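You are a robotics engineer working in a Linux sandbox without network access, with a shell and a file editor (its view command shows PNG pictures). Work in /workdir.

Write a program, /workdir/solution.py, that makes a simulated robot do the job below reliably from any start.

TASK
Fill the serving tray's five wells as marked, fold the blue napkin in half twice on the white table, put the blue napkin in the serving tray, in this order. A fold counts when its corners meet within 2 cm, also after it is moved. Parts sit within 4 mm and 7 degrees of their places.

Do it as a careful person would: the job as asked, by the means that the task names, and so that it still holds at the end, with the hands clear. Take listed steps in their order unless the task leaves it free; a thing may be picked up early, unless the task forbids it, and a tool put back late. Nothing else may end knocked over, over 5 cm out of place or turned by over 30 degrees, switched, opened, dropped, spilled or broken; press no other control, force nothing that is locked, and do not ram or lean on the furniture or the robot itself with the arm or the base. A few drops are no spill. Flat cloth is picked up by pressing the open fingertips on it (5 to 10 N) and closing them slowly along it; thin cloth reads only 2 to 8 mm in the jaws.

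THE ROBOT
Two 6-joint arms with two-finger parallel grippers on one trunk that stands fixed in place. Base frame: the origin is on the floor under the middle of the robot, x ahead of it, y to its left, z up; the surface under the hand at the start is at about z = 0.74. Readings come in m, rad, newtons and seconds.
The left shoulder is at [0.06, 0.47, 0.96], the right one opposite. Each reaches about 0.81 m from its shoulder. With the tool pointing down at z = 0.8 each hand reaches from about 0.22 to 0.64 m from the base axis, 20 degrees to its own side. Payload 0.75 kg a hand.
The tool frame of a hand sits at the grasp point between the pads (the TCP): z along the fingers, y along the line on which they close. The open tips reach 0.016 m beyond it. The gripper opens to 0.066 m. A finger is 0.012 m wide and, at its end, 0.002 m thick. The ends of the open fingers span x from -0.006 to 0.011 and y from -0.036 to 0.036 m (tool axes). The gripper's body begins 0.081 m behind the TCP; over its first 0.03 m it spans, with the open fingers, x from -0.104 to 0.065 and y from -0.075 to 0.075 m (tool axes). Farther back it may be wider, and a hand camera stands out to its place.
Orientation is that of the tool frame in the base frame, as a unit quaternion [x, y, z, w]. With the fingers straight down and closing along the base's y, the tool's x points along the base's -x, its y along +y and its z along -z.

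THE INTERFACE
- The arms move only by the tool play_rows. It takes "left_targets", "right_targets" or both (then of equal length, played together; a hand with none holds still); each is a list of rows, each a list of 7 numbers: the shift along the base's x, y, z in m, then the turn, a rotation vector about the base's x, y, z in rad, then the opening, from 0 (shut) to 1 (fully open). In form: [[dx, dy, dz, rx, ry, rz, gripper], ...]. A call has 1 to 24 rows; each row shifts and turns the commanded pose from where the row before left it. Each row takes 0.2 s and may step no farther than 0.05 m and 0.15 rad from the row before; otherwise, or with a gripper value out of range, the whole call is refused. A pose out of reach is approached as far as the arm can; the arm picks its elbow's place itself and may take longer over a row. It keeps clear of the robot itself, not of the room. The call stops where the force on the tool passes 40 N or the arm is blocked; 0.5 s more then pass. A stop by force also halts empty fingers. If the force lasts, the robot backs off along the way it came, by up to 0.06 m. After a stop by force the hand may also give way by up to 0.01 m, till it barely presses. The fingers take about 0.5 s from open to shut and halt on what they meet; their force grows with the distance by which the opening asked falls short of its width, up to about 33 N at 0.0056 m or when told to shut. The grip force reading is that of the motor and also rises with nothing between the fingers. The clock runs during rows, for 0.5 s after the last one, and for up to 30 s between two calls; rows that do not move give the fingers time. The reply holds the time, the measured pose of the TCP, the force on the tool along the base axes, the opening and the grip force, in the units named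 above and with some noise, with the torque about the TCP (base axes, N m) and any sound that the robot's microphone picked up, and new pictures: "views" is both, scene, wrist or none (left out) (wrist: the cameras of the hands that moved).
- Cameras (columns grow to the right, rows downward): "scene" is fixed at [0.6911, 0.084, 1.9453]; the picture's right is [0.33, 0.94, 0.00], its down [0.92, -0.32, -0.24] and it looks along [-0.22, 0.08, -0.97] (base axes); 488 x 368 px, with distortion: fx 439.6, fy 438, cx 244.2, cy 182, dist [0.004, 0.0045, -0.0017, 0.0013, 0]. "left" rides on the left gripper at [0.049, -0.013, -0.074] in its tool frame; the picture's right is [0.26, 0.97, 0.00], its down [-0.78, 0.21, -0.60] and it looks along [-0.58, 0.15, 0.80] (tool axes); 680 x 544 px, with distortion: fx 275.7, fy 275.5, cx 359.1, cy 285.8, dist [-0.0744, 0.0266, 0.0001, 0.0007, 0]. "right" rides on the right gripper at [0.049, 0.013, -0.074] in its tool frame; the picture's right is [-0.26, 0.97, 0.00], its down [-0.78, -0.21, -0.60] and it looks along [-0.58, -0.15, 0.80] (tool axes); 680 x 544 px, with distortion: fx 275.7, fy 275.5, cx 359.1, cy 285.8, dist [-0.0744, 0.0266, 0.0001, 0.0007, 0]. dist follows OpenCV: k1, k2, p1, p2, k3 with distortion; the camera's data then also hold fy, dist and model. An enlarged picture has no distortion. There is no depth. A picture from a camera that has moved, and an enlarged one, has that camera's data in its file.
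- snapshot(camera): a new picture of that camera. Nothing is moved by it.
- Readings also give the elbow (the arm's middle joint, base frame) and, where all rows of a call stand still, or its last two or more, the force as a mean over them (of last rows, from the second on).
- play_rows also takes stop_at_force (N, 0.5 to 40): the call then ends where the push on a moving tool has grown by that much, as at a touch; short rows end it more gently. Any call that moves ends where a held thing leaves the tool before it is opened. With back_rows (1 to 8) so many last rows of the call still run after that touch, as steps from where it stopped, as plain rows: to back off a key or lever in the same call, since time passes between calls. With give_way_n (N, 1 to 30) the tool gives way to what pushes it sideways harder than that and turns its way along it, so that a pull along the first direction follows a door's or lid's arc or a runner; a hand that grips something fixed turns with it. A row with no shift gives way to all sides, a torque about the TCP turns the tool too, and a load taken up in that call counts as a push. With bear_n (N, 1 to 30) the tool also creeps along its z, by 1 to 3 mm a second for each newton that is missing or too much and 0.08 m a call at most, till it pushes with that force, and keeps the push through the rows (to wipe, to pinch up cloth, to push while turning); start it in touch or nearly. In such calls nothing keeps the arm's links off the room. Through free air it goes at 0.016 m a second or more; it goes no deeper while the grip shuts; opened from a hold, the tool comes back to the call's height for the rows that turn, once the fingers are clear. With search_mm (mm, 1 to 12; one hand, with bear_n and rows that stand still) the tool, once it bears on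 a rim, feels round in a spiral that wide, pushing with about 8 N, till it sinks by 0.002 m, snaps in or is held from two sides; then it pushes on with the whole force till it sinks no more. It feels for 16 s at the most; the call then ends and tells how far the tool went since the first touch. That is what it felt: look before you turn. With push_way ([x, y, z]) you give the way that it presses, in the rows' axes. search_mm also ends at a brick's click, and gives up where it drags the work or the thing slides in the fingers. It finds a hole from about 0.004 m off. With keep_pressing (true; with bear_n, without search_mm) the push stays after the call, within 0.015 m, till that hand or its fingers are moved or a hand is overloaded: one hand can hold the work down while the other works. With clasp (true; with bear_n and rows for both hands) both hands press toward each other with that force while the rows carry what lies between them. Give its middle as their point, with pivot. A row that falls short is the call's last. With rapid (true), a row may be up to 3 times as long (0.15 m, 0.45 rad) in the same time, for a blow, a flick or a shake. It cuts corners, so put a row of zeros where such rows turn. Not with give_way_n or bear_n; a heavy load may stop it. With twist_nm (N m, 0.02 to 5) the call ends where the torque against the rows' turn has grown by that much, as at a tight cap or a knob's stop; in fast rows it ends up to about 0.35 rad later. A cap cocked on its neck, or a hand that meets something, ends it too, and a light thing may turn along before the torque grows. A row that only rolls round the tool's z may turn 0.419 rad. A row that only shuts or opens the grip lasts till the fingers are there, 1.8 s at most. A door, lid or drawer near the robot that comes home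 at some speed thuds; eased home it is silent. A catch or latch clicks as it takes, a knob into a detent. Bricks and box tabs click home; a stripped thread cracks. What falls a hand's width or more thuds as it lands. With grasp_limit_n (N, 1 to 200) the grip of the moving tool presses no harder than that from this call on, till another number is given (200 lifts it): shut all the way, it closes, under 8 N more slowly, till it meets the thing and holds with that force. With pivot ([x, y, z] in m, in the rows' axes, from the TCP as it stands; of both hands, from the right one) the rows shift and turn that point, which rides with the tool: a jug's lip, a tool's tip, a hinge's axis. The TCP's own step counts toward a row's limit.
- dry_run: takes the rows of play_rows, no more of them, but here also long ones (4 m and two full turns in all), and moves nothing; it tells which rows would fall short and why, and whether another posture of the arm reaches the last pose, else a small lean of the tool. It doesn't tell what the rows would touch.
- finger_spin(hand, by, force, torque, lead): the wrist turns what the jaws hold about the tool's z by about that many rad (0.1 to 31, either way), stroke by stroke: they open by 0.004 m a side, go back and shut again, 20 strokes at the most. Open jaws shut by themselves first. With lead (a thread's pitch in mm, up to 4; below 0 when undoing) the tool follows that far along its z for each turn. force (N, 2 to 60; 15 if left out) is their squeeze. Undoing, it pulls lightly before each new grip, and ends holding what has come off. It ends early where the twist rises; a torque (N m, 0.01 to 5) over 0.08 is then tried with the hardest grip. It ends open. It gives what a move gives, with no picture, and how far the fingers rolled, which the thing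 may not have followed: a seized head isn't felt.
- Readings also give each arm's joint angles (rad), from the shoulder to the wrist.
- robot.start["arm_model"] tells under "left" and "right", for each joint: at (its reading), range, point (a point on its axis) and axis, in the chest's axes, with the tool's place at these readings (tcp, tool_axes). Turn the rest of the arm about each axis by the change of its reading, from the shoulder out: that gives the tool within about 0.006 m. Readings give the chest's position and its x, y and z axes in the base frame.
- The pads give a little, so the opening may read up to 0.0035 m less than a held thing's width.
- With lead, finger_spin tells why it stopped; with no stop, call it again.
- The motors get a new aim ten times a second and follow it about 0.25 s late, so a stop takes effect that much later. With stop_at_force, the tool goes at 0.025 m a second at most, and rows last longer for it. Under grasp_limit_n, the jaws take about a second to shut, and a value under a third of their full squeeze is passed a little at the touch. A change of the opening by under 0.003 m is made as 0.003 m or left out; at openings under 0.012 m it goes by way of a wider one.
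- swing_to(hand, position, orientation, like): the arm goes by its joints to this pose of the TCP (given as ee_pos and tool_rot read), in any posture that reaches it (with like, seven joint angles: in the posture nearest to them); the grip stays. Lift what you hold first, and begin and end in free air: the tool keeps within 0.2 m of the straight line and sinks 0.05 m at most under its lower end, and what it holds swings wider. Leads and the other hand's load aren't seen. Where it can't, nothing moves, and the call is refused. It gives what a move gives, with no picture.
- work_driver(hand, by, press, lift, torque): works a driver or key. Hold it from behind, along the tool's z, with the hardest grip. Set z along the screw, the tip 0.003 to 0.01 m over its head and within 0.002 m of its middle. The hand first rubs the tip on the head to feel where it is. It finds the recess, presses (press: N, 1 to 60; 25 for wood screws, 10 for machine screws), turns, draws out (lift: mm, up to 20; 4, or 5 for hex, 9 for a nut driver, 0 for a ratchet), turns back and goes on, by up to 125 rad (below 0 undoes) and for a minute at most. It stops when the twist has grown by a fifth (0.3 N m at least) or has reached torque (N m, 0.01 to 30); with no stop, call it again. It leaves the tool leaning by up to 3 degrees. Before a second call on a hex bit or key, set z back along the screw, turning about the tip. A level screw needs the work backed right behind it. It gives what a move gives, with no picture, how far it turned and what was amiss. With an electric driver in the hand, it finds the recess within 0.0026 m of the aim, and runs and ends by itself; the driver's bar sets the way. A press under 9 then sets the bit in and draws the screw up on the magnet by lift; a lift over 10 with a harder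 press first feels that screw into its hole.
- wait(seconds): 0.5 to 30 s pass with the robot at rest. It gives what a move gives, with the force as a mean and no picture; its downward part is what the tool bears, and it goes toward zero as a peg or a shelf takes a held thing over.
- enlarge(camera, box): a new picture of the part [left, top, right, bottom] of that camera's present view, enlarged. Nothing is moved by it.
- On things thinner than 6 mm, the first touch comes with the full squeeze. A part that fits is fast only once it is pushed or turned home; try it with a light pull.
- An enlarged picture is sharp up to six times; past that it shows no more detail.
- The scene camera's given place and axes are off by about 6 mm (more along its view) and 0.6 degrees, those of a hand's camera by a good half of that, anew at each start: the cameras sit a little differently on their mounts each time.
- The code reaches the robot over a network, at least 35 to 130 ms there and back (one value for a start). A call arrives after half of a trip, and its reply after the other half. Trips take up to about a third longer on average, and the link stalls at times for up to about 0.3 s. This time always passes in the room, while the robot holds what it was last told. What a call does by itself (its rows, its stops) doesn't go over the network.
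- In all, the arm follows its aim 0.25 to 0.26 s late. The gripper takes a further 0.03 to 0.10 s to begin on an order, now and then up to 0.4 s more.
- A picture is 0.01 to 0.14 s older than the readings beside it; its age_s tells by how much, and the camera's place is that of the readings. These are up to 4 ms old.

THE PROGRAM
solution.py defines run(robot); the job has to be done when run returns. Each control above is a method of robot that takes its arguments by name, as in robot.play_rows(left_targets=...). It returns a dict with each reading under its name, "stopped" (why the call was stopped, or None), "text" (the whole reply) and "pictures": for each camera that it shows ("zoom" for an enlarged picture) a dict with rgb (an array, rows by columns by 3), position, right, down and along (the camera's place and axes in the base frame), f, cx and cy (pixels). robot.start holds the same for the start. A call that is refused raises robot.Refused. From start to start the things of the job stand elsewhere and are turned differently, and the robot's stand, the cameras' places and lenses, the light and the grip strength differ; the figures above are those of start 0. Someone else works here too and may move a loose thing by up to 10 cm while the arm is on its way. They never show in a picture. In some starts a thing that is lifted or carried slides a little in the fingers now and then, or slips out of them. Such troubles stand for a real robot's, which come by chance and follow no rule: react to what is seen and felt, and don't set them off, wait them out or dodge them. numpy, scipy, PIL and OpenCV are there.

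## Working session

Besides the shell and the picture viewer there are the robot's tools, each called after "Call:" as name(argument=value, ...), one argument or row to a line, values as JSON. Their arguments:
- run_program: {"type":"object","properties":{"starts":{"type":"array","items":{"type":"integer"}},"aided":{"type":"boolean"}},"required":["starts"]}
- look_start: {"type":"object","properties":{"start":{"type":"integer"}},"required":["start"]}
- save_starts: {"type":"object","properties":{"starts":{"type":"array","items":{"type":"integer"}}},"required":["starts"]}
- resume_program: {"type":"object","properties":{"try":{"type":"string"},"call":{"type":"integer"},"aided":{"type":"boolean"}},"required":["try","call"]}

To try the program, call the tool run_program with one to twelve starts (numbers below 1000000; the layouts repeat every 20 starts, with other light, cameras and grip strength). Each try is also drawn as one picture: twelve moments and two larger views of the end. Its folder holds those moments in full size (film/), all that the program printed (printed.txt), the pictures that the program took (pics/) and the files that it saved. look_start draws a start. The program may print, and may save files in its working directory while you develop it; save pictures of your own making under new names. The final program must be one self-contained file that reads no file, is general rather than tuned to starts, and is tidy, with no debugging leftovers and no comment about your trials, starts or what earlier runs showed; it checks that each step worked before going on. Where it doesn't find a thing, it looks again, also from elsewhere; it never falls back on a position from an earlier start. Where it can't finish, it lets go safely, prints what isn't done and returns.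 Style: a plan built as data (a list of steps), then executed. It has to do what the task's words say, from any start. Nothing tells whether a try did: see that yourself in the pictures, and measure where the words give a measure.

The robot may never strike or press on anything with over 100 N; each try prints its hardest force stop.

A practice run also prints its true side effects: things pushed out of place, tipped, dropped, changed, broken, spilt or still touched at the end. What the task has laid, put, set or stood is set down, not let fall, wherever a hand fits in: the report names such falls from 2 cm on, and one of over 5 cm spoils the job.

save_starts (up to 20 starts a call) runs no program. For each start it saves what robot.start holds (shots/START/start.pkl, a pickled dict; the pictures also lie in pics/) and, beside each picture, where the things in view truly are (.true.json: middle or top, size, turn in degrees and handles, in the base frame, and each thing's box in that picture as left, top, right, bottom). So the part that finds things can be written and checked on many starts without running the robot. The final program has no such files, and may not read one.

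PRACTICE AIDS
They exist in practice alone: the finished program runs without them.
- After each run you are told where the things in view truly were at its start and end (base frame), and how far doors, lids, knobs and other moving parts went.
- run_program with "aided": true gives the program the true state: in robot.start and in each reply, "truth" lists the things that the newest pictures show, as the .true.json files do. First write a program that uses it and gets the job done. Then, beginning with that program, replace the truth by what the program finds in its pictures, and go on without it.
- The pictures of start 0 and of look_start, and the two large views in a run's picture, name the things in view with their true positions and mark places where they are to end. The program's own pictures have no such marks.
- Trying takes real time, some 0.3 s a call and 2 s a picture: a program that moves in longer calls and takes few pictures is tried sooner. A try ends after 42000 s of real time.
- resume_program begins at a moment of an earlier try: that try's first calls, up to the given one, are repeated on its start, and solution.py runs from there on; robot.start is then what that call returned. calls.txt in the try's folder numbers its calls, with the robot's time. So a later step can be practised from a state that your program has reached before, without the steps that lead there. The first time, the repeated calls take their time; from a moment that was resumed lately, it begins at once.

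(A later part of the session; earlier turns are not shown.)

```bash
cd /workdir && cat src/f_fold.py src/g_carry.py
```

```text
# ---------------------------------------------------------------- taking hold of cloth

# A pinch: the tool's pose as the open fingertips meet the table, and how far the hand shifts while they shut.
Pinch = namedtuple("Pinch", "tool opening sweep")
X, Y = np.eye(3)[:2]
THINNEST_HOLD = 0.0011


def astride(arm, point, yaw, opening):
    """A pinch in which both fingers gather the cloth toward the point between them."""
    tool = tip_at(point, pointing_down(yaw))
    return Pinch(arm.leaning(tool, tool[:3, 1], 0.012), opening, np.zeros(3))


def nip(anchor, outward, opening, lean=0.0):
    """A pinch in which one finger stays on the cloth at the anchor and the other one sweeps the border up against it."""
    axes = pointing_down(heading(outward) - np.pi / 2, lean)
    middle = on_table(anchor) + outward * opening / 2 + UP * 0.006 * np.sin(lean)
    return Pinch(tip_at(middle, axes), opening, -outward * opening / 2)


def backed_off(arm, tool):
    return arm.leaning(raised(tool @ pose(-0.05 * UP), 0.045), tool[:3, 1], 0.006)


def press(body, edges, pinches, force, hover, **options):
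    """Presses the open fingertips on the cloth; False if the hand cameras do not find its edges where they were."""
    body.travel({arm: [cruising(arm, arm.tool), backed_off(arm, each.tool)] for arm, each in pinches.items()},
                {arm: each.opening for arm, each in pinches.items()}, views="wrist")
    goals = {}
    for arm, each in pinches.items():
        if arm.take_bearings(body.hand_view(arm), lambda eye: edges) is None:
            return False
        out = level(arm.bearing(each.tool[:3, 3]))
        give = np.r_[-(0.0015 + 0.00045 * force) * out, 0.016 * np.cross(UP, out)]
        goals[arm] = raised(nudged(each.tool, give, apply(each.tool, TIP)), hover)
    body.travel(goals)
    body.play({arm: [arm.reading_for(goal)] * (6 + int(hover / 0.003)) for arm, goal in goals.items()},
              bear_n=force, push_way=DOWN, views="wrist", **options)
    for arm, each in pinches.items(): note("pressed", arm.name, 1e3 * (apply(arm.tool, TIP) - apply(each.tool, TIP)), np.degrees(gap(each.tool, arm.tool)[3:]))
    return True


def lift_off(body, arms):
    body.move({arm: [raised(arm.tool, 0.025), backed_off(arm, arm.tool)] for arm in arms}, step=0.025)


def pinch(body, edges, pinches, force, hover):
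    """Shuts the pressed fingertips along the cloth; False, with the cloth smoothed again, if one has caught nothing."""
    def sweep(shares):
        widths = {arm: np.r_[np.linspace(each.opening, 0.013, 11), np.zeros(4)][shares] for arm, each in pinches.items()}
        ways = {arm: [pose(arm.aim[:3, 3] + each.sweep * (arm.opening - width) / each.opening, arm.aim) for width in widths[arm]]
                for arm, each in pinches.items()}
        body.play(ways, widths, bear_n=force, push_way=DOWN, views="wrist")

    if not press(body, edges, pinches, force, hover):
        return False
    sweep(np.arange(1, 15))
    for arm, each in pinches.items(): note("closed", arm.name, 1e3 * (apply(arm.tool, TIP) - apply(each.tool, TIP) - each.sweep), "WIDTH", round(1e3 * arm.width, 1))
    nap("closed")
    missed = [arm for arm in pinches if arm.width < THINNEST_HOLD]
    if missed:
        lift_off(body, missed)
        pinches = {arm: each for arm, each in pinches.items() if arm not in missed}
        if pinches:
            sweep(np.arange(10, -1, -1))
            lift_off(body, pinches)
    return not missed


def check_hold(arms):
    if min(arm.width for arm in arms) < THINNEST_HOLD:
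        raise Trouble("the napkin has slipped out of the fingers")


def let_go(body, arm, outward, opening):
    """Opens the hand so that the finger on the cloth's side stays and the held tail can fall outward; then lifts it."""
    apart = arm.tool[:3, 1] * np.sign(arm.tool[:3, 1] @ outward)
    widths = np.linspace(0.014, opening, 4)
    tools = [pose(arm.tool[:3, 3] + apart * width / 2, arm.tool) for width in widths]
    body.play({arm: [arm.reading_for(tool) for tool in tools]}, {arm: widths}, views="wrist")
    nap("opened")
    body.move({arm: [arm.leaning(raised(tools[-1], height), spare=0.004) for height in (0.03, 0.08)]}, step=0.02, views="wrist")


# ---------------------------------------------------------------- the first fold

CREASE_X, HANGING = 0.364, 0.1575
SCOOP_WAYS = np.radians([-42, -50, -86])
SCOOP_LEAN, SCOOP_OPENING, HOLD_LEAN = np.radians(57), 0.055, np.radians(47)


def scooping(tip, way, lean, opening):
    """The tool with one finger under the other and the lower one's tip at this point, leant along the heading way."""
    tilt = turn(np.cross(level(way), UP) * lean)
    return tip_at(tip + tilt @ level(way) * opening / 2, tilt @ pointing_down(way - np.pi / 2))


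def lower_tip(arm):
    return apply(arm.tool, TIP - Y * arm.width / 2)


def draw_clear(body, tray, cloth):
    """Draws the open napkin to the right if it lies too near the tray for the left hand; True if it lay clear."""
    arm, (frame, _) = body.right, cloth.box()
    side = cloth.border(frame[:3, 3], frame[:3, 1])
    hand = apply(astride(body.left, side - 0.024 * frame[:3, 1], heading(-frame[:3, 1]), 0.05).tool, hand_points(0.05))
    for way in np.arange(0, 0.12, 0.01):
        if min(tray.clearance(points - way * Y) for points in (hand, cloth.outline)) > 0.018 + 0.015 * (way > 0):
            break
    note("draw clear", way)
    hold = astride(arm, cloth.border(frame[:3, 3], -frame[:3, 1]) + 0.035 * frame[:3, 1], heading(frame[:3, 1]), 0.062)
    if way and press(body, cloth.edges, {arm: hold}, 4, 0.01):
        body.play({arm: straight(arm.aim, pose(arm.aim[:3, 3] - (way + 0.008) * Y, arm.aim), 0.006)}, bear_n=4, push_way=DOWN)
        lift_off(body, [arm])
    return not way


def take_sides(body, tray, weave):
    """Pinches the open napkin at the middles of its left and right side; returns the two pinches."""
    left, right = body.left, body.right
    for attempt in range(5):
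        park(body, body.arms.values(), attempt % 2)
        try:
            cloth = see_napkin(body, 0.0015)
            if attempt < 3 and not draw_clear(body, tray, cloth):
                continue
            weave.learn(cloth); map_truth(weave)
        except Trouble:
            continue
        points = {left: weave.at(V["shift"], HALF_SIDE - 0.024), right: weave.at(0, 0.018 - HALF_SIDE)}
        line = points[left] - points[right]
        pinches = {arm: astride(arm, point, heading(line * arm.hand), 0.047) for arm, point in points.items()}
        if pinch(body, cloth.edges, pinches, 4, 0.01):
            return pinches
    raise Trouble("the open napkin is not found or not caught")


def crease_end(arm, tray):
    """How far to the left the folded napkin can be held, with room for the hand to lie low along its end."""
    def hand(ahead, way, lean=SCOOP_LEAN, opening=SCOOP_OPENING):
        tool = scooping(np.array([CREASE_X + ahead, 0.17 * ahead, TABLE_Z + 0.004]), way, lean, opening)
        return apply(tool, np.r_[hand_points(opening), arm.wrist + grid(*[[-0.04, 0, 0.04]] * 3)])

    points = np.concatenate([hand(0, SCOOP_WAYS[0]), hand(0.04, SCOOP_WAYS[1]), hand(0.085, SCOOP_WAYS[1]),
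                             *[hand(0.13, way) for way in np.linspace(*SCOOP_WAYS[1:], 4)], hand(0.13, SCOOP_WAYS[2], HOLD_LEAN, 0)])
    return next((y for y in np.arange(0.045, -0.04, -0.005) if tray.clearance(points + y * Y) > 0.016), -0.04)


def fold_once(body, tray, weave):
    """Hangs the napkin by the middles of its sides and lays it down doubled, with the crease toward the robot.

    The left hand turns its wrist over on the way, and stays with its lower finger under the crease's end.
    """
    left, right = body.left, body.right
    spots = {arm: each.tool for arm, each in take_sides(body, tray, weave).items()}
    origin = flat(apply(spots[left], TIP), heading(apply(spots[left], TIP) - apply(spots[right], TIP)) - np.pi / 2)
    left_y = crease_end(left, tray); note("left_y", left_y)

    def hands(frame):
        return {arm: arm.leaning(frame @ inverse(origin) @ spot, spare=0.012) for arm, spot in spots.items()}

    def above(ahead, height, roll=0.0):
        return pose([CREASE_X + ahead, left_y, TABLE_Z + height] + left.shift * [1, 1, 0], turn(-Y * roll))

    body.travel({arm: raised(arm.tool, 0.04) for arm in spots}, step=0.02)
    run = 1.18 * HANGING + 0.03
    top, start = pose(origin[:3, 3] - 0.02 * X + UP * (HANGING + 0.024), origin), above(run, HANGING + 0.024, 0.13)
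    poses = [hands(frame) for frame in [between(origin, top, 0.5), top] + [between(top, start, k / 4) for k in range(1, 5)]]
    body.move({arm: [each[arm] for each in poses] for arm in spots}, step=0.025, rest=2, views="wrist")
    nap("hanging")
    check_hold(spots)
    frames = [start]
    for frame in (above(run / 2 + 0.015, HANGING / 2 + 0.02, 0.2), above(0.03, 0.018, 0.26), above(0, 0.009, 0.26)):
        frames += straight(frames[-1], frame, 0.018)
    poses = [hands(frame) for frame in frames]
    tips = np.array([apply(each[left], TIP) for each in poses])
    last = left.reading_for(scooping(tips[-1], SCOOP_WAYS[0], np.radians(44), 0), -1)
    tips += np.linspace(apply(left.aim, TIP) - tips[0], apply(last, TIP) - tips[-1], len(tips))
    wrist = left.angles_for(last, -1)[3:]
    way = left.wrist_way(left.angles_for(left.aim), [wrist[0], 0.2, wrist[2]], [tips[0]] * 10)
    body.play({left: way + way[-1:]})
    over = left.wrist_way(left.angles_for(way[-1], 1), [wrist[0], -0.2, wrist[2]], [tips[0]] * 2)[-1]
    body.swing(left, over, -1)
    way = left.wrist_way(left.angles_for(over, -1), wrist, tips[1:])
    body.play({left: way + way[-1:], right: [right.reading_for(each[right]) for each in poses[1:]]}, views="wrist")
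    nap("laid")
    check_hold(spots)
    if left.angles[4] > 0:
        raise Trouble("the left wrist did not stay turned over")
    body.move({right: raised(right.tool, 0.003)}, {right: 0.02}, rest=1)
    away = [hands(above(*place))[right] for place in ((-0.022, 0.02, 0.13), (-0.03, 0.05), (-0.02, 0.1))]
    body.move({right: away}, step=0.025)
    strip = see_strip(body, weave)
    spread("fold1", weave.frame)
    sides = apply(inverse(weave.frame), [strip.border(weave.at(0.06, y), way * weave.frame[:3, 0]) for y in (-0.14, 0.1) for way in (-1, 1)])
    note("sides", ints(sides[:, 0]))
    if np.ptp(sides[:, 0]) > HALF_SIDE + 0.035:
        raise Trouble("the corners of the first fold do not meet")


def see_strip(body, weave):
    """Looks at the napkin folded once, with the right hand out of the way, and finds the frame of its upper layer."""
    for place in (0, 1):
        park(body, [body.right], place)
        try:
            strip = see_napkin(body, 0.0035)
            frame, sides = strip.box()
            weave.follow(strip, frame @ pose([sides[0] / 2 - HALF_SIDE - 0.004, 0, 0]), lambda threads: threads[:, 0] > 0.05)
            return strip
        except Trouble:
            if place:
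                raise


def flat_edges(strip, weave, left_end):
    """The edges of the upper layer's squares where it lies flat, up to this far to the left."""
    local = apply(inverse(weave.frame), strip.edges.points)
    return strip.edges[(local[:, 0] > 0.04) & (local[:, 1] < left_end)]


# ---------------------------------------------------------------- the second fold

def take_open_corner(body, tray, weave):
    """Slides the left hand's lower finger along under the strip's end and shuts on both layers near the open corner.

    The right hand holds the strip down meanwhile.
    """
    arm, opening = body.left, SCOOP_OPENING
    for attempt in range(3):
        strip = see_strip(body, weave)
        pin = astride(body.right, weave.at(0.1, -0.03), heading(weave.frame[:3, 1]), 0.06)
        if not V["pin"] or press(body, flat_edges(strip, weave, 0.13), {body.right: pin}, V["pin"], 0.012, keep_pressing=True):
            break
    frame = weave.frame
    first, (plough, last) = SCOOP_WAYS[0], SCOOP_WAYS[1:] + heading(frame[:3, 0])
    start = lower_tip(arm)
    low = on_table(start) + UP * V["low"] + 0.006 * level(first)
    goal = weave.at(HALF_SIDE - V["from"], HALF_SIDE - V["depth"]) + UP * V["low"]
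    state("pinned", arm, low, frame)
    shares = np.linspace(0.2, 1, 5)
    tools = [scooping(start + (low - start) * share, first, np.radians(44 + 13 * share ** 2), opening * share) for share in shares]
    body.play({arm: [arm.reading_for(tool) for tool in tools + tools[-1:]]}, {arm: [0.0, *np.maximum(opening * shares, 0.013)]}, views="wrist")
    state("open", arm, low, frame)
    arm.correct()
    turned = low + 0.3 * (goal - low) + 0.35 * frame[:3, 1] * ((goal - low) @ frame[:3, 1])
    tools = [scooping(low + share * (turned - low), first + share * (plough - first), SCOOP_LEAN, opening) for share in shares]
    body.glide(arm, tools + [scooping(tip, plough, SCOOP_LEAN, opening) for tip in ((turned + goal) / 2, goal)], 0.008, views="wrist")
    state("slid", arm, goal, frame)
    body.glide(arm, [scooping(goal, way, SCOOP_LEAN, opening) for way in np.linspace(plough, last, 8)[1:]], 0.01, views="wrist")
    state("round", arm, goal, frame)
    widths, shares = [*np.linspace(opening, 0.013, 5)[1:], 0.0, 0.0, 0.0], [0.3, 0.55, 0.8, 1, 1, 1, 1]
    tools = [scooping(goal + UP * share * (0.011 - V["low"]), last, SCOOP_LEAN + share * (HOLD_LEAN - SCOOP_LEAN), width)
             for share, width in zip(shares, widths)]
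    body.play({arm: [arm.reading_for(tool) for tool in tools]}, {arm: widths}, views="wrist")
    state("shut", arm, goal, frame)
    if V["pin"]: lift_off(body, [body.right])
    check_hold([arm])


def take_closed_corner(body, weave):
    """Nips the crease's left end with the right hand; returns the strip, and where the nipped place lay."""
    for depth in V["deep"] + np.array([0, 0.006, 0.012]):
        strip = see_strip(body, weave)
        across, along = weave.frame[:3, 0], weave.frame[:3, 1]
        anchor = strip.border(weave.at(0, HALF_SIDE - 0.045), -across) + V["across"] * across + (0.045 - depth) * along
        state("seen", body.left, weave.at(HALF_SIDE, HALF_SIDE), weave.frame)
        hold = nip(anchor, level(heading(along) + np.radians(32)), depth + 0.023, np.radians(44))
        if pinch(body, flat_edges(strip, weave, 0.12), {body.right: hold}, 3, 0.016):
            return anchor
    raise Trouble("the napkin's closed corner is not caught")


def fold_again(body, tray, weave):
    """Lifts the strip's left end by both corners, draws the strip along, and lays that end over on the other one."""
    left, right = body.left, body.right
    tips = {right: take_closed_corner(body, weave), left: on_table(apply(left.tool, TIP))}
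    across = weave.frame[:3, 0]
    held = weave.at(HALF_SIDE, HALF_SIDE) - tips[left]; note("held", ints(held @ weave.frame[:3, :3]))
    origin = flat(tips[left], heading(across))
    holds = {arm: inverse(origin) @ tip_at(tip + (arm is right) * 0.002 * across, arm.tool) for arm, tip in tips.items()}

    def carry(frames, step, **options):
        body.travel({arm: [arm.leaning(frame @ hold, spare=0.004) for frame in frames] for arm, hold in holds.items()}, step=step, **options)
        hands(body)
        check_hold(holds)

    def laid(back, height):
        return flat(weave.at(HALF_SIDE, -HALF_SIDE), heading(weave.frame[:3, 0])) @ pose([-held @ across, V["tail"] + back, height])

    carry([origin @ pose([0, 0, 0.05])], 0.02, views="wrist")
    top = pose([origin[0, 3], 0.14 + left.shift[1], TABLE_Z + 0.19])
    carry([origin @ pose([0, 0.01, 0.11]), top], 0.025, views="wrist")
    drawn = see_napkin(body, 0.0035)
    end = drawn.outline[drawn.outline[:, 1] < drawn.outline[:, 1].min() + 0.06]
    guess = flat([end[:, 0].max() - HALF_SIDE - 0.003, end[:, 1].min() + HALF_SIDE + 0.005], 0.0)
    weave.follow(drawn, guess, lambda threads: (threads[:, 0] > 0.05) & (threads[:, 1] < -0.06))
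    state("drawn", left, weave.at(HALF_SIDE, -HALF_SIDE), weave.frame)
    carry([top @ pose([0, -0.045, -0.012]), laid(0.075, 0.115), laid(0.035, 0.07)], 0.02)
    carry([laid(0.012, 0.033), laid(0, 0.014)], 0.012, views="both")
    state("laid", left, weave.at(HALF_SIDE, -HALF_SIDE), weave.frame)
    let_go(body, right, -weave.frame[:3, 1], V["open_r"])
    park(body, [right])
    let_go(body, left, -weave.frame[:3, 1], 0.046)
    spread("left off", weave.frame)
    body.move({left: left.leaning(top @ holds[left], spare=0.004)})
    body.swing(left, left.reading_for(pose([0.36, 0.25, 1.0], pointing_down(-1.6)), 1), 1)
    under = weave.at(np.array([0, HALF_SIDE]), -HALF_SIDE)
    see_square(body, weave, 0.0)
    misses = weave.at(np.array([0, -HALF_SIDE]), HALF_SIDE) - under
    say("FOLD2 misses closed, open", ints(misses[:, :2]))
    if np.linalg.norm(misses, axis=1).max() > 0.035:
        raise Trouble("the corners of the second fold do not meet")


def see_square(body, weave, floor):
    """Looks at the napkin folded twice, with the hands out of the way, and finds the frame of its upper layer."""
    for place in (0, 1):
        park(body, body.arms.values(), place)
        try:
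            square = see_napkin(body, floor + 0.007)
            frame, sides = square.box()
            guess = frame @ pose([sides[0] / 2 - HALF_SIDE - 0.005, HALF_SIDE + 0.005 - sides[1] / 2, 0], turn(np.pi * UP))
            weave.follow(square, guess, lambda threads: (threads[:, 0] < -0.05) & (threads[:, 1] > 0.05))
            return square
        except Trouble as t:
            note("see_square", t)
            if place:
                raise


# ---------------------------------------------------------------- laying the napkin in the tray

SPINE_HOLD, TOWED_LENGTH = 0.04, 0.135


def towing(start, end):
    """Frames for a hand that tows a flat thing from lying behind the frame start to lying behind the frame end."""
    tails = [apply(start, -TOWED_LENGTH * Y), apply(end, -(TOWED_LENGTH + 0.06) * Y)]
    length = np.linalg.norm(tails[1] - tails[0])
    curve = CubicHermiteSpline([0, length], tails, [start[:3, 1], end[:3, 1]])
    frames = [flat(curve(way), heading(curve(way, 1)) - np.pi / 2) @ pose(TOWED_LENGTH * Y) for way in np.arange(0.006, length, 0.012)]
    return frames + straight(frames[-1], end, 0.012)


def towing_heights(tray, frames):
    """How high the napkin's leading edge has to be at each frame to pass over the rim and the parts."""
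    ways = np.r_[0, np.cumsum(np.linalg.norm(np.diff([frame[:3, 3] for frame in frames], axis=0), axis=1))]
    needs = np.full(len(frames), 0.062)
    for index, frame in enumerate(frames):
        for part in tray.tops:
            aside, ahead, height = apply(inverse(frame), tray.top(part)[:3, 3])
            if abs(aside) < 0.095 + part.radius and abs(ahead) < 0.025 + part.radius:
                needs[index] = max(needs[index], height + 0.04)
    heights = (needs - 0.7 * abs(ways - ways[:, None])).max(1)
    return np.minimum(heights, np.minimum(0.035 + 1.2 * ways, FLOOR_TOP + 0.012 + 0.9 * (ways[-1] - ways)))


def bay_frame(tray):
    """The frame of the napkin's place in the tray, with y along the side of the tray that runs to the left."""
    middle, yaw = apply(tray.frame, BAY_MIDDLE), heading(tray.frame[:3, 0])
    frame = flat(middle, wrap(4 * yaw) / 4)
    if tray.frame[:3, 1] @ frame[:3, 1] < -0.7:
        return flat(middle + 0.035 * tray.frame[:3, 0], wrap(4 * yaw) / 4)
    return frame


def lay_in_tray(body, tray, weave):
    """Nips the folded napkin by its spine, lifts that over the rim and tows the rest after it into the tray."""
    arm = body.left
    for attempt in range(3):
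        tray.survey(body)
        square = see_square(body, weave, 0.0); spread("before carry", weave.frame)
        frame, sides = square.box(); note("stack", ints(frame[:2, 3]), ints(sides), np.degrees(heading(frame[:3, 0])))
        ahead = -weave.frame[:3, 1]
        anchor = square.border(frame[:3, 3], ahead, 0.03) - (SPINE_HOLD + 0.005 * attempt) * ahead
        hold = nip(anchor, ahead, 0.058 + 0.003 * attempt)
        hold = hold._replace(tool=arm.leaning(hold.tool, hold.tool[:3, 1], 0.012))
        if pinch(body, square.edges[(square.edges.points - anchor) @ ahead < -0.01], {arm: hold}, 4, 0.022):
            break
    else:
        raise Trouble("the folded napkin is not caught")
    start = flat(apply(arm.tool, TIP), heading(ahead) - np.pi / 2)
    frames = towing(start, bay_frame(tray) @ pose(Y * ((anchor - frame[:3, 3]) @ ahead + V["more"])))
    tools = [arm.leaning(tip_at(apply(each, UP * height), each @ pose(axes=pointing_down(0))), spare=0.008)
             for each, height in zip(frames, towing_heights(tray, frames))]
    note("room", round(1e3 * min(tray.clearance(apply(tool, hand_points(0))) for tool in tools[:-3])), ints(towing_heights(tray, frames)))
    tools = [raised(arm.tool, 0.02)] + tools
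    for way in np.array_split(np.arange(len(tools)), 4):
        body.travel({arm: [tools[index] for index in way]}, step=0.02, views="both"); spread("towing")
        check_hold([arm])
    let_go(body, arm, frames[-1][:3, 1], 0.045)


def check_tray(body, tray, weave):
    """Looks whether the parts are still in their wells and the napkin lies flat within the rim."""
    tray.survey(body)
    square = see_square(body, weave, FLOOR_TOP); spread("END", weave.frame)
    local = apply(inverse(tray.frame), square.outline) - BAY_MIDDLE
    say("FINAL seated", len(tray.seated), "margins", ints(BAY_HALF + local.min(0)[:2]), ints(BAY_HALF - local.max(0)[:2]), "sides", ints(square.box()[1]))
    if len(tray.seated) < len(PARTS):
        raise Trouble("a part has left its well")
    if (abs(local[:, :2]) - BAY_HALF).max() > 0.015:
        raise Trouble("the napkin lies over the tray's rim")


# ---------------------------------------------------------------- the plan

Step = namedtuple("Step", "what action things")


def make_plan():
    weave = Weave()
    return [Step("find the tray and its parts", get_bearings, ()),
            *[Step(f"stand the {part.name} in its well", fill_well, (part,)) for part in PARTS],
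            Step("fold the napkin in half", fold_once, (weave,)),
            Step("take the folded napkin's open corner", take_open_corner, (weave,)),
            Step("fold the napkin in half again", fold_again, (weave,)),
            Step("lay the napkin in the tray", lay_in_tray, (weave,)),
            Step("check the filled tray", check_tray, (weave,))]
```

```bash
cd /workdir && cat src/c_cloth_see.py src/d_tray_see.py
```

```text
# ---------------------------------------------------------------- seeing the napkin

CHECK_LOOK = (0.85, 0.52, 0.17, 0.25)
CHECK_PITCH, STRIPE, CHECKS = 0.0603, 0.0133, 6
HALF_SIDE = CHECKS * CHECK_PITCH / 2
WORK_AREA = ((0.16, -0.42), (0.86, 0.62))


class Map:
    """A picture redrawn as seen from straight above, on a level plane; rows run along x and columns along y."""

    def __init__(self, view, low, high, height, cell=0.001):
        self.low, self.cell, self.height = np.array(low[:2], float), cell, height
        axes = [np.arange(a, b, cell) for a, b in zip(low[:2], high[:2])]
        self.points = grid(*axes, [height]).reshape(len(axes[0]), len(axes[1]), 3)
        pixels = view.project(self.points)
        self.seen = view.sees(pixels, 0)
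        self.rgb = view.colour(pixels, 0.5) * self.seen[..., None]
        bright = self.rgb[self.seen] if self.seen.any() else np.ones((1, 3))
        self.white = np.median(bright[bright.min(1) >= np.percentile(bright.min(1), 85)], 0)
        self.shade = self.rgb / np.maximum(self.white, 1)

    def place(self, columns_rows):
        cells = np.asarray(columns_rows, float).reshape(-1, 2)[:, ::-1]
        return np.c_[self.low + cells * self.cell, np.full(len(cells), self.height)]

    def cells(self, points):
        return ((np.asarray(points)[..., :2] - self.low) / self.cell)[..., ::-1]

    def blueness(self):
        red, _, blue = np.moveaxis(self.shade, -1, 0)
        return (blue - red) / (blue + red + 0.1)


def check_edges(plan):
    """The outlines of the napkin's dark squares."""
    dark = plan.blueness() > 0.27
    red = cv2.GaussianBlur(plan.shade[..., 0], (0, 0), 0.8)
    slope = np.stack(np.gradient(cv2.GaussianBlur(red, (0, 0), 1.2))[::-1], -1)
    edges = Edges()
    for outline in cv2.findContours(dark.astype(np.uint8), cv2.RETR_LIST, cv2.CHAIN_APPROX_NONE)[0]:
        if cv2.contourArea(outline) * plan.cell ** 2 < 4e-4:
            continue
        cells = outline[::8, 0].astype(np.float32)
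        outward = unit(sample(slope, cells))
        offsets = np.arange(-4, 4.1, 0.25)
        rise = np.maximum(np.gradient(sample(red, cells[:, None] + outward[:, None] * offsets[:, None]), axis=1), 0)
        weights = np.maximum(rise - 0.5 * rise.max(1, keepdims=True), 0) + 1e-9
        cells = cells + outward * ((weights * offsets).sum(1) / weights.sum(1))[:, None]
        across = np.c_[outward[:, ::-1], np.zeros(len(cells))]
        edges += Edges(plan.place(cells), np.cross(UP, across), [CHECK_LOOK] * len(cells))[rise.sum(1) > 0.2]
    return edges


def flat(point, yaw):
    """A frame on the table."""
    return pose([point[0], point[1], TABLE_Z], turn(UP * yaw))


def on_table(points):
    return points * [1, 1, 0] + UP * TABLE_Z


def rigid_fit(points, places):
    """The level shift and turn that take the points closest to the places."""
    a, b = points - points.mean(0), places - places.mean(0)
    rotation = turn(UP * np.arctan2(np.cross(a, b)[:, 2].sum(), (a * b)[:, :2].sum()))
    return pose(places.mean(0) - rotation @ points.mean(0), rotation)


class Cloth:
    """What a picture shows of the napkin: its outline, the middles of its whole dark squares, and their edges."""

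    def __init__(self, view, height, area):
        self.plan = plan = Map(view, *area, height)
        self.blue = blue = cv2.GaussianBlur(plan.blueness(), (0, 0), 1.0) * (plan.shade[..., 2] > 0.3)
        squares = cv2.morphologyEx((blue > 0.27).astype(np.uint8), cv2.MORPH_OPEN, np.ones((5, 5)))
        cloth = cv2.morphologyEx((blue > 0.045) * cv2.dilate(squares, np.ones((45, 45))), cv2.MORPH_CLOSE, np.ones((5, 5)))
        labels, count = ndimage.label(cv2.morphologyEx(cloth, cv2.MORPH_OPEN, np.ones((3, 3))))
        darks = ndimage.sum(blue > 0.27, labels, np.arange(count + 1))
        if darks[1:].max(initial=0) * plan.cell ** 2 < 0.003:
            raise Trouble("the napkin is not in sight")
        mask = ndimage.binary_fill_holes(labels == 1 + darks[1:].argmax())
        self.outline = plan.place(cv2.findContours(mask.astype(np.uint8), cv2.RETR_EXTERNAL, cv2.CHAIN_APPROX_NONE)[0][0])
        self.share = mask.sum() * plan.cell ** 2 / (2 * HALF_SIDE) ** 2
        self.edges = check_edges(plan)
        red = cv2.GaussianBlur(plan.shade[..., 0], (0, 0), 0.8)
        dark = mask & (red < (np.median(red[mask & (blue > 0.27)]) + np.median(red[mask & (blue < 0.2)])) / 2)
        dark = cv2.morphologyEx(dark.astype(np.uint8), cv2.MORPH_OPEN, np.ones((7, 7)))
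        _, _, stats, middles = cv2.connectedComponentsWithStats(dark)
        sizes = stats[:, cv2.CC_STAT_AREA] * (plan.cell / (CHECK_PITCH - STRIPE)) ** 2
        self.squares = plan.place(middles[(sizes > 0.8) & (sizes < 1.25)])

    def box(self):
        """The frame of the smallest rectangle round the outline, turned by 45 degrees at most, and its sides."""
        corners = cv2.boxPoints(cv2.minAreaRect(self.outline[:, :2].astype(np.float32)))
        frame = flat(corners.mean(0), wrap(4 * heading(corners[1] - corners[0])) / 4)
        return frame, np.ptp(apply(inverse(frame), self.outline), axis=0)[:2]

    def border(self, point, outward, width=0.015):
        """The outline's outermost place on the line through the point."""
        offsets = self.outline - point
        reach = offsets[abs(offsets @ np.cross(UP, outward)) < width] @ outward
        if not len(reach):
            raise Trouble("the napkin's border is hidden")
        return point + outward * np.median(reach[reach > reach.max() - 0.006])

    def blueness_at(self, points):
        return sample(self.blue, self.plan.cells(points))


class Weave:
    """The napkin's own shape, taken while it lies open: where its threads run, in a frame at its middle.

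    Once it is folded, the frame is that of the layer which was last seen on top.
    """

    def __init__(self):
        self.frame, self.threads, self.squares, self.weights = np.eye(4), None, None, None

    def learn(self, cloth):
        frame, _ = cloth.box()
        if len(cloth.squares) < 30:
            raise Trouble("the napkin is not seen lying open")
        local = apply(inverse(frame), cloth.squares)[:, :2]
        index = np.round((local - (local.min(0) + local.max(0)) / 2) / CHECK_PITCH - 0.5) + 0.5
        self.threads = np.c_[index * CHECK_PITCH, np.zeros(len(index))]
        for axis, way in enumerate(np.eye(3)[:2]):
            beyond = [cloth.squares[index[:, axis] * side > 2] + side * CHECK_PITCH / 2 * frame[:3, axis] for side in (-1, 1)]
            low, high = (np.median(cloth.blueness_at(points)) for points in beyond)
            self.threads += np.sign(low - high) * STRIPE / 2 * way
        self.frame = rigid_fit(self.threads, cloth.squares)
        self.squares = apply(inverse(self.frame), cloth.squares)
        nearness = self.nearness(self.threads)
        self.weights = np.linalg.solve(nearness + 0.01 * np.eye(len(nearness)), self.squares - self.threads)

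    def nearness(self, threads):
        distances = np.linalg.norm(np.reshape(threads, (-1, 1, 3)) - self.threads, axis=2)
        return np.exp(-0.5 * (distances / 0.08) ** 2)

    def at(self, along, across):
        """Where the point lies that is that far from the middle, counted along the threads."""
        threads = np.stack(np.broadcast_arrays(along, across, 0.0), -1)
        return on_table(apply(self.frame, threads + (self.nearness(threads) @ self.weights).reshape(threads.shape)))

    def follow(self, cloth, guess, uppermost):
        """Finds the frame of the part that is uppermost (a test on thread places), from a guess."""
        own = self.squares[uppermost(self.threads)]
        for reach in (0.029, 0.015, 0.006):
            distances = np.linalg.norm(apply(guess, own)[:, None] - cloth.squares, axis=2)
            matched = distances.min(1, initial=1) < reach
            if matched.sum() < max(2, len(own) / 2):
                raise Trouble("the napkin's top layer does not lie flat")
            guess = rigid_fit(own[matched], cloth.squares[distances.argmin(1)[matched]])
        self.frame = guess


def see_napkin(body, height):
    """The napkin in an enlarged scene picture, taken to lie at this height over the table."""
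    outline = Cloth(body.scene_view(), TABLE_Z + height, WORK_AREA).outline[:, :2]
    middle, half = (outline.min(0) + outline.max(0)) / 2, np.maximum(np.ptp(outline, axis=0) / 2 + 0.04, 0.2)
    view = body.scene_view(grid(*np.transpose([middle - half, middle + half]), [TABLE_Z]))
    return Cloth(view, TABLE_Z + height, (middle - half - 0.05, middle + half + 0.05))


# ---------------------------------------------------------------- seeing the tray and its parts

# The tray's frame lies on the table under its middle, with x along the row of wells and y toward that row.
TRAY_HALF = np.array([0.1495, 0.165])
BLOCK_Y, BLOCK_TOP, RIM_TOP, FLOOR_TOP, WELL_FLOOR = 0.075, 0.032, 0.0242, 0.006, 0.018
WELL_Y, LABEL_Y, LABEL_HALF = 0.1283, 0.087, np.array([0.02235, 0.00776])
BAY_MIDDLE, BAY_HALF = np.array([0.0, -0.0415, FLOOR_TOP]), np.array([0.141, 0.115])
TRAY_BOXES = np.array([[[-0.15, 0.073, 0], [0.15, 0.165, BLOCK_TOP]], [[-0.15, -0.165, 0], [0.15, -0.156, RIM_TOP]],
                       [[-0.15, -0.165, 0], [-0.141, 0.075, RIM_TOP]], [[0.141, -0.165, 0], [0.15, 0.075, RIM_TOP]],
                       [[-0.15, -0.165, 0], [0.15, 0.165, FLOOR_TOP]]])
WELL_LOOK, SIDE_LOOK = (0.45, 0.5, 0.5, 0.0), (0.5, 0.75, 0.9, 0.5)
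CORNER_SIGNS = np.array([[-1, -1], [1, -1], [1, 1], [-1, 1]])

# A part's top is a bright ring as wide as its wall, or a cap with holes; hue is log(red / green) and log(blue / green)
# there. It is held depth below its top. Its well lies behind the label with its name, which has the given look.
Part = namedtuple("Part", "name radius height wall holes hue contrast depth well_x well_radius label")
GLASS = Part("juice glass", 0.028, 0.080, 0.0024, 0, (0.05, 0.0), 0.1, 0.009, -0.11246, 0.02733, (-0.46, -0.77, -0.91, 0.4))
DIP = Part("dip pot", 0.025, 0.046, 0.003, 0, (-0.4, -0.3), 0.3, 0.003, -0.04316, 0.02436, (0.09, -0.54, -0.36, 0.25))
BUTTER = Part("butter pot", 0.0215, 0.042, 0.003, 0, (0.15, -0.9), 0.3, 0.003, 0.02012, 0.02084, (-0.64, -0.76, -0.15, 0.35))
SALT = Part("salt shaker", 0.013, 0.0535, 0.0, 6, (0.03, 0.0), 0.4, 0.011, 0.07341, 0.01531, (-0.69, -0.91, -1.03, 0.45))
PEPPER = Part("pepper shaker", 0.013, 0.0535, 0.0, 3, (0.03, 0.0), 0.4, 0.011, 0.12135, 0.01518, (0.6, 0.43, 0.3, 0.0))
PARTS = (BUTTER, DIP, SALT, PEPPER, GLASS)
HOLE_RING, CAP_RISE = 0.0055, 0.0012
LEAST_MATCH = 0.3


def ring(count):
    angles = np.arange(count) * 2 * np.pi / count
    return np.stack([np.cos(angles), np.sin(angles), 0 * angles], 1)


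def tray_edges(eye):
    """The tray's edges as seen from this point, all in the tray's frame."""
    edges = Edges()
    for part in PARTS:
        edges += Edges.circle([part.well_x, WELL_Y, BLOCK_TOP], part.well_radius, WELL_LOOK, 24)
        corners = np.c_[[part.well_x, LABEL_Y] + CORNER_SIGNS * LABEL_HALF, [BLOCK_TOP] * 4]
        for index, count in enumerate((11, 4, 11, 4)):
            edges += Edges.line(corners[index], corners[(index + 1) % 4], part.label, count)
    x, y = TRAY_HALF
    corners = np.array([[-x, -y], [x, -y], [x, BLOCK_Y], [x, y], [-x, y], [-x, BLOCK_Y]])
    for start, end in zip(corners, np.roll(corners, -1, 0)):
        facing = np.cross([*(end - start), 0], UP)[:2] @ (eye[:2] - start) > 0
        height = 0 if facing else BLOCK_TOP if min(start[1], end[1]) >= BLOCK_Y else RIM_TOP
        edges += Edges.line([*start, height], [*end, height], SIDE_LOOK, int(np.linalg.norm(end - start) / 0.008))
    return edges


def spot_tray(view):
    """The tray's frame, roughly: where its brown shape and its two coloured labels match the picture best."""
    plan = Map(view, (0.0, -0.6), (1.1, 0.85), TABLE_Z + RIM_TOP, 0.005)
    red, green, blue = np.moveaxis(np.log(plan.shade + 0.03), -1, 0)
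    brown = np.clip((red - blue - 0.15) / 0.15, 0, 1) * (green < -0.6) * (red > green)
    layers = np.dstack([brown, blue > -0.4, green - red > 0.25, (green - blue > 0.5) & (green > -0.8)]).astype(np.float32)
    offsets = np.arange(-48, 49) * plan.cell
    options = []
    for yaw in np.radians(np.arange(0, 360, 4)):
        local = (grid(offsets, offsets, [0]) @ turn(UP * yaw)).reshape(len(offsets), len(offsets), 3)[..., :2]
        beyond = (abs(local) - TRAY_HALF).max(-1)
        labels = [(abs(local - [part.well_x, LABEL_Y]) < LABEL_HALF + 0.002).all(-1) for part in (DIP, BUTTER)]
        shapes = [beyond < 0, (beyond > 0) & (beyond < 0.02), *labels]
        template = np.dstack([shape * weight / shape.sum() for shape, weight in zip(shapes, (3, 1, 0.6, 0.6))])
        _, score, _, cell = cv2.minMaxLoc(cv2.matchTemplate(layers, template.astype(np.float32), cv2.TM_CCORR))
        options.append((score, yaw, plan.place(np.add(cell, 48))[0]))
    _, yaw, middle = max(options, key=lambda option: option[0])
    return flat(middle, yaw)


def fit_tray(view, frame):
    """The tray's frame from a rough one, and how far the scene camera has to be moved for its size to be right.

    None if the tray is not there.
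    """
    camera = inverse(frame) @ view.camera
    edges, shifts = tray_edges(camera[:3, 3]), np.arange(-0.018, 0.0181, 0.003)
    rough = best_camera(view, edges, camera, np.zeros(3), grid(shifts, shifts, [0], [0], [0], 4 * shifts), 3)
    steps = np.c_[np.eye(6)[:, [0, 1, 5]] * [0.01, 0.01, 0.05], np.r_[0.015 * unit(rough[:3, 3]), 0, 0, 0]]
    fit = Fit(view, lambda x: edges, lambda x: nudged(rough, steps @ x, np.zeros(3)), np.zeros(4), (5, 3, 3))
    note("tray fit", fit.count, round(fit.share, 2), 1e3 * steps @ fit.x)
    if fit.share < 0.45:
        return None
    frame = view.camera @ inverse(nudged(rough, steps[:, :3] @ fit.x[:3], np.zeros(3)))
    return frame, frame[:3, :3] @ steps[:3, 3] * fit.x[3]


def circle_colours(view, frame, steps, radii, count):
    """The log colours on circles round the frame's origin after each of the steps, and where the first is in view."""
    circles = (np.reshape(radii, (-1, 1, 1)) * ring(count)).reshape(-1, 3) @ frame[:3, :3].T
    points = frame[:3, 3] + steps[:, None, :3] + circles + np.cross(steps[:, None, 3:], circles)
    pixels = view.project(points).reshape(len(steps), len(radii), count, 2)
    return np.log(view.colour(pixels) + 8), view.sees(pixels[:, 0])


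def top_match(view, part, frame, steps, width):
    """How well the picture shows the part's top after each of these steps from the frame at its middle; 1 is best."""
    radii = part.radius + np.array([width, -width, width - part.wall, -width - part.wall][:4 if part.wall else 2])
    colours, seen = circle_colours(view, frame, steps, radii, 36)
    hues = colours[:, 1, :, ::2] - colours[:, 1, :, 1:2]
    light = colours[..., 1:].mean(-1) if part.hue[1] > -0.1 else colours[..., 1]
    rises = [light[:, 1] - light[:, 0]] + ([light[:, 2] - light[:, 3]] if part.wall else [])
    rise = np.mean([np.maximum(np.tanh(rise / part.contrast), -0.4) for rise in rises], 0)
    return (rise * np.exp(-((hues - part.hue) ** 2).sum(-1) / 0.3) * seen).sum(1) / np.maximum(seen.sum(1), 22)


def close_match(view, part, frame, steps, width):
    """The same from near by and against any background: by both edges of a rim, or by the holes in a cap."""
    if part.wall:
        radii = part.radius + 0.45 * np.array([width, -width] * 2) - [0, 0, part.wall, part.wall]
        colours, _ = circle_colours(view, frame, steps, radii, 48)
        return np.tanh(np.linalg.norm(colours[:, ::2] - colours[:, 1::2], axis=-1) / (2 * part.contrast)).mean((1, 2))
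    colours, _ = circle_colours(view, frame @ pose(UP * CAP_RISE), steps, HOLE_RING + np.array([0, -0.002, 0.002]), 48)
    light = colours.mean(-1)
    dark = np.tanh((light[:, 1:].min(1) - light[:, 0]) / 0.5)
    dark -= np.maximum(np.roll(dark, 3, 1), np.roll(dark, -3, 1)).clip(0)
    return dark.clip(0).reshape(len(steps), part.holes, -1).mean(1).max(1)


def refine_top(view, part, frame, ways, reach, match=top_match):
    """The frame of the part's top, sought up to reach along each of the ways (steps of length 1), and its match."""
    for spacing, width in ((0.0015 if match is top_match else 0.001, 0.0014), (0.0004, 0.001), (0.00015, 0.0008)):
        offsets = spacing * np.arange(-round(reach / spacing), round(reach / spacing) + 1)
        steps = grid(*[offsets] * len(ways)) @ ways
        scores = match(view, part, frame, steps, width)
        frame, reach = nudged(frame, steps[scores.argmax()]), spacing
    return frame, scores.max()


def side_light(views, part, top):
    """How light the part's side is, from the pictures that show it."""
    lights, weights = [], []
    for view in views:
        eye = view.camera[:3, 3] - top[:3, 3]
        pixels = view.project(top[:3, 3] + part.radius * level(heading(eye)) - np.outer(np.linspace(0.02, 0.04, 6), UP))
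        lights.append(view.colour(pixels)[:, 2].mean() / view.white)
        weights.append(view.sees(pixels).all() * np.clip(np.linalg.norm(eye[:2]) - part.radius, 0, 0.4 * eye[2]) / eye[2])
    return np.average(lights, weights=np.square(weights) + 1e-9)


def ground_height(points):
    """How high a part stands at these places in the tray's frame: on the table, in the bay, on the block or in a well."""
    on_tray = (abs(points[:, :2]) < TRAY_HALF).all(1)
    in_well = np.min([np.hypot(points[:, 0] - part.well_x, points[:, 1] - WELL_Y) for part in PARTS], 0) < 0.012
    return np.select([in_well, on_tray & (points[:, 1] > BLOCK_Y), on_tray], [WELL_FLOOR + 0.003, BLOCK_TOP, FLOOR_TOP], 0.0)


def spot_parts(view, parts, tray, reach, taken):
    """The frames of these parts' tops within reach of the tray's bay, apart from the places that are taken."""
    offsets = np.arange(-reach, reach, 0.002)
    places = grid(offsets, offsets, [0]) + BAY_MIDDLE * [1, 1, 0]
    places = apply(tray, places + np.outer(ground_height(places), UP))
    found = {}
    for part in parts:
        free, frame = places, pose(UP * part.height)
        for other, top in {**taken, **found}.items():
            free = free[np.linalg.norm((free - top[:3, 3])[:, :2], axis=1) > 0.9 * (part.radius + other.radius)]
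        steps = np.c_[free, 0 * free]
        scores = np.concatenate([top_match(view, part, frame, chunk, 0.0015) for chunk in np.array_split(steps, 20)])
        top, score = refine_top(view, part, nudged(frame, steps[scores.argmax()]), np.eye(6)[:2], 0.003)
        note("spotted", part.name, round(score, 2), 1e3 * top[:3, 3])
        if score > LEAST_MATCH:
            found[part] = top
    return found
```

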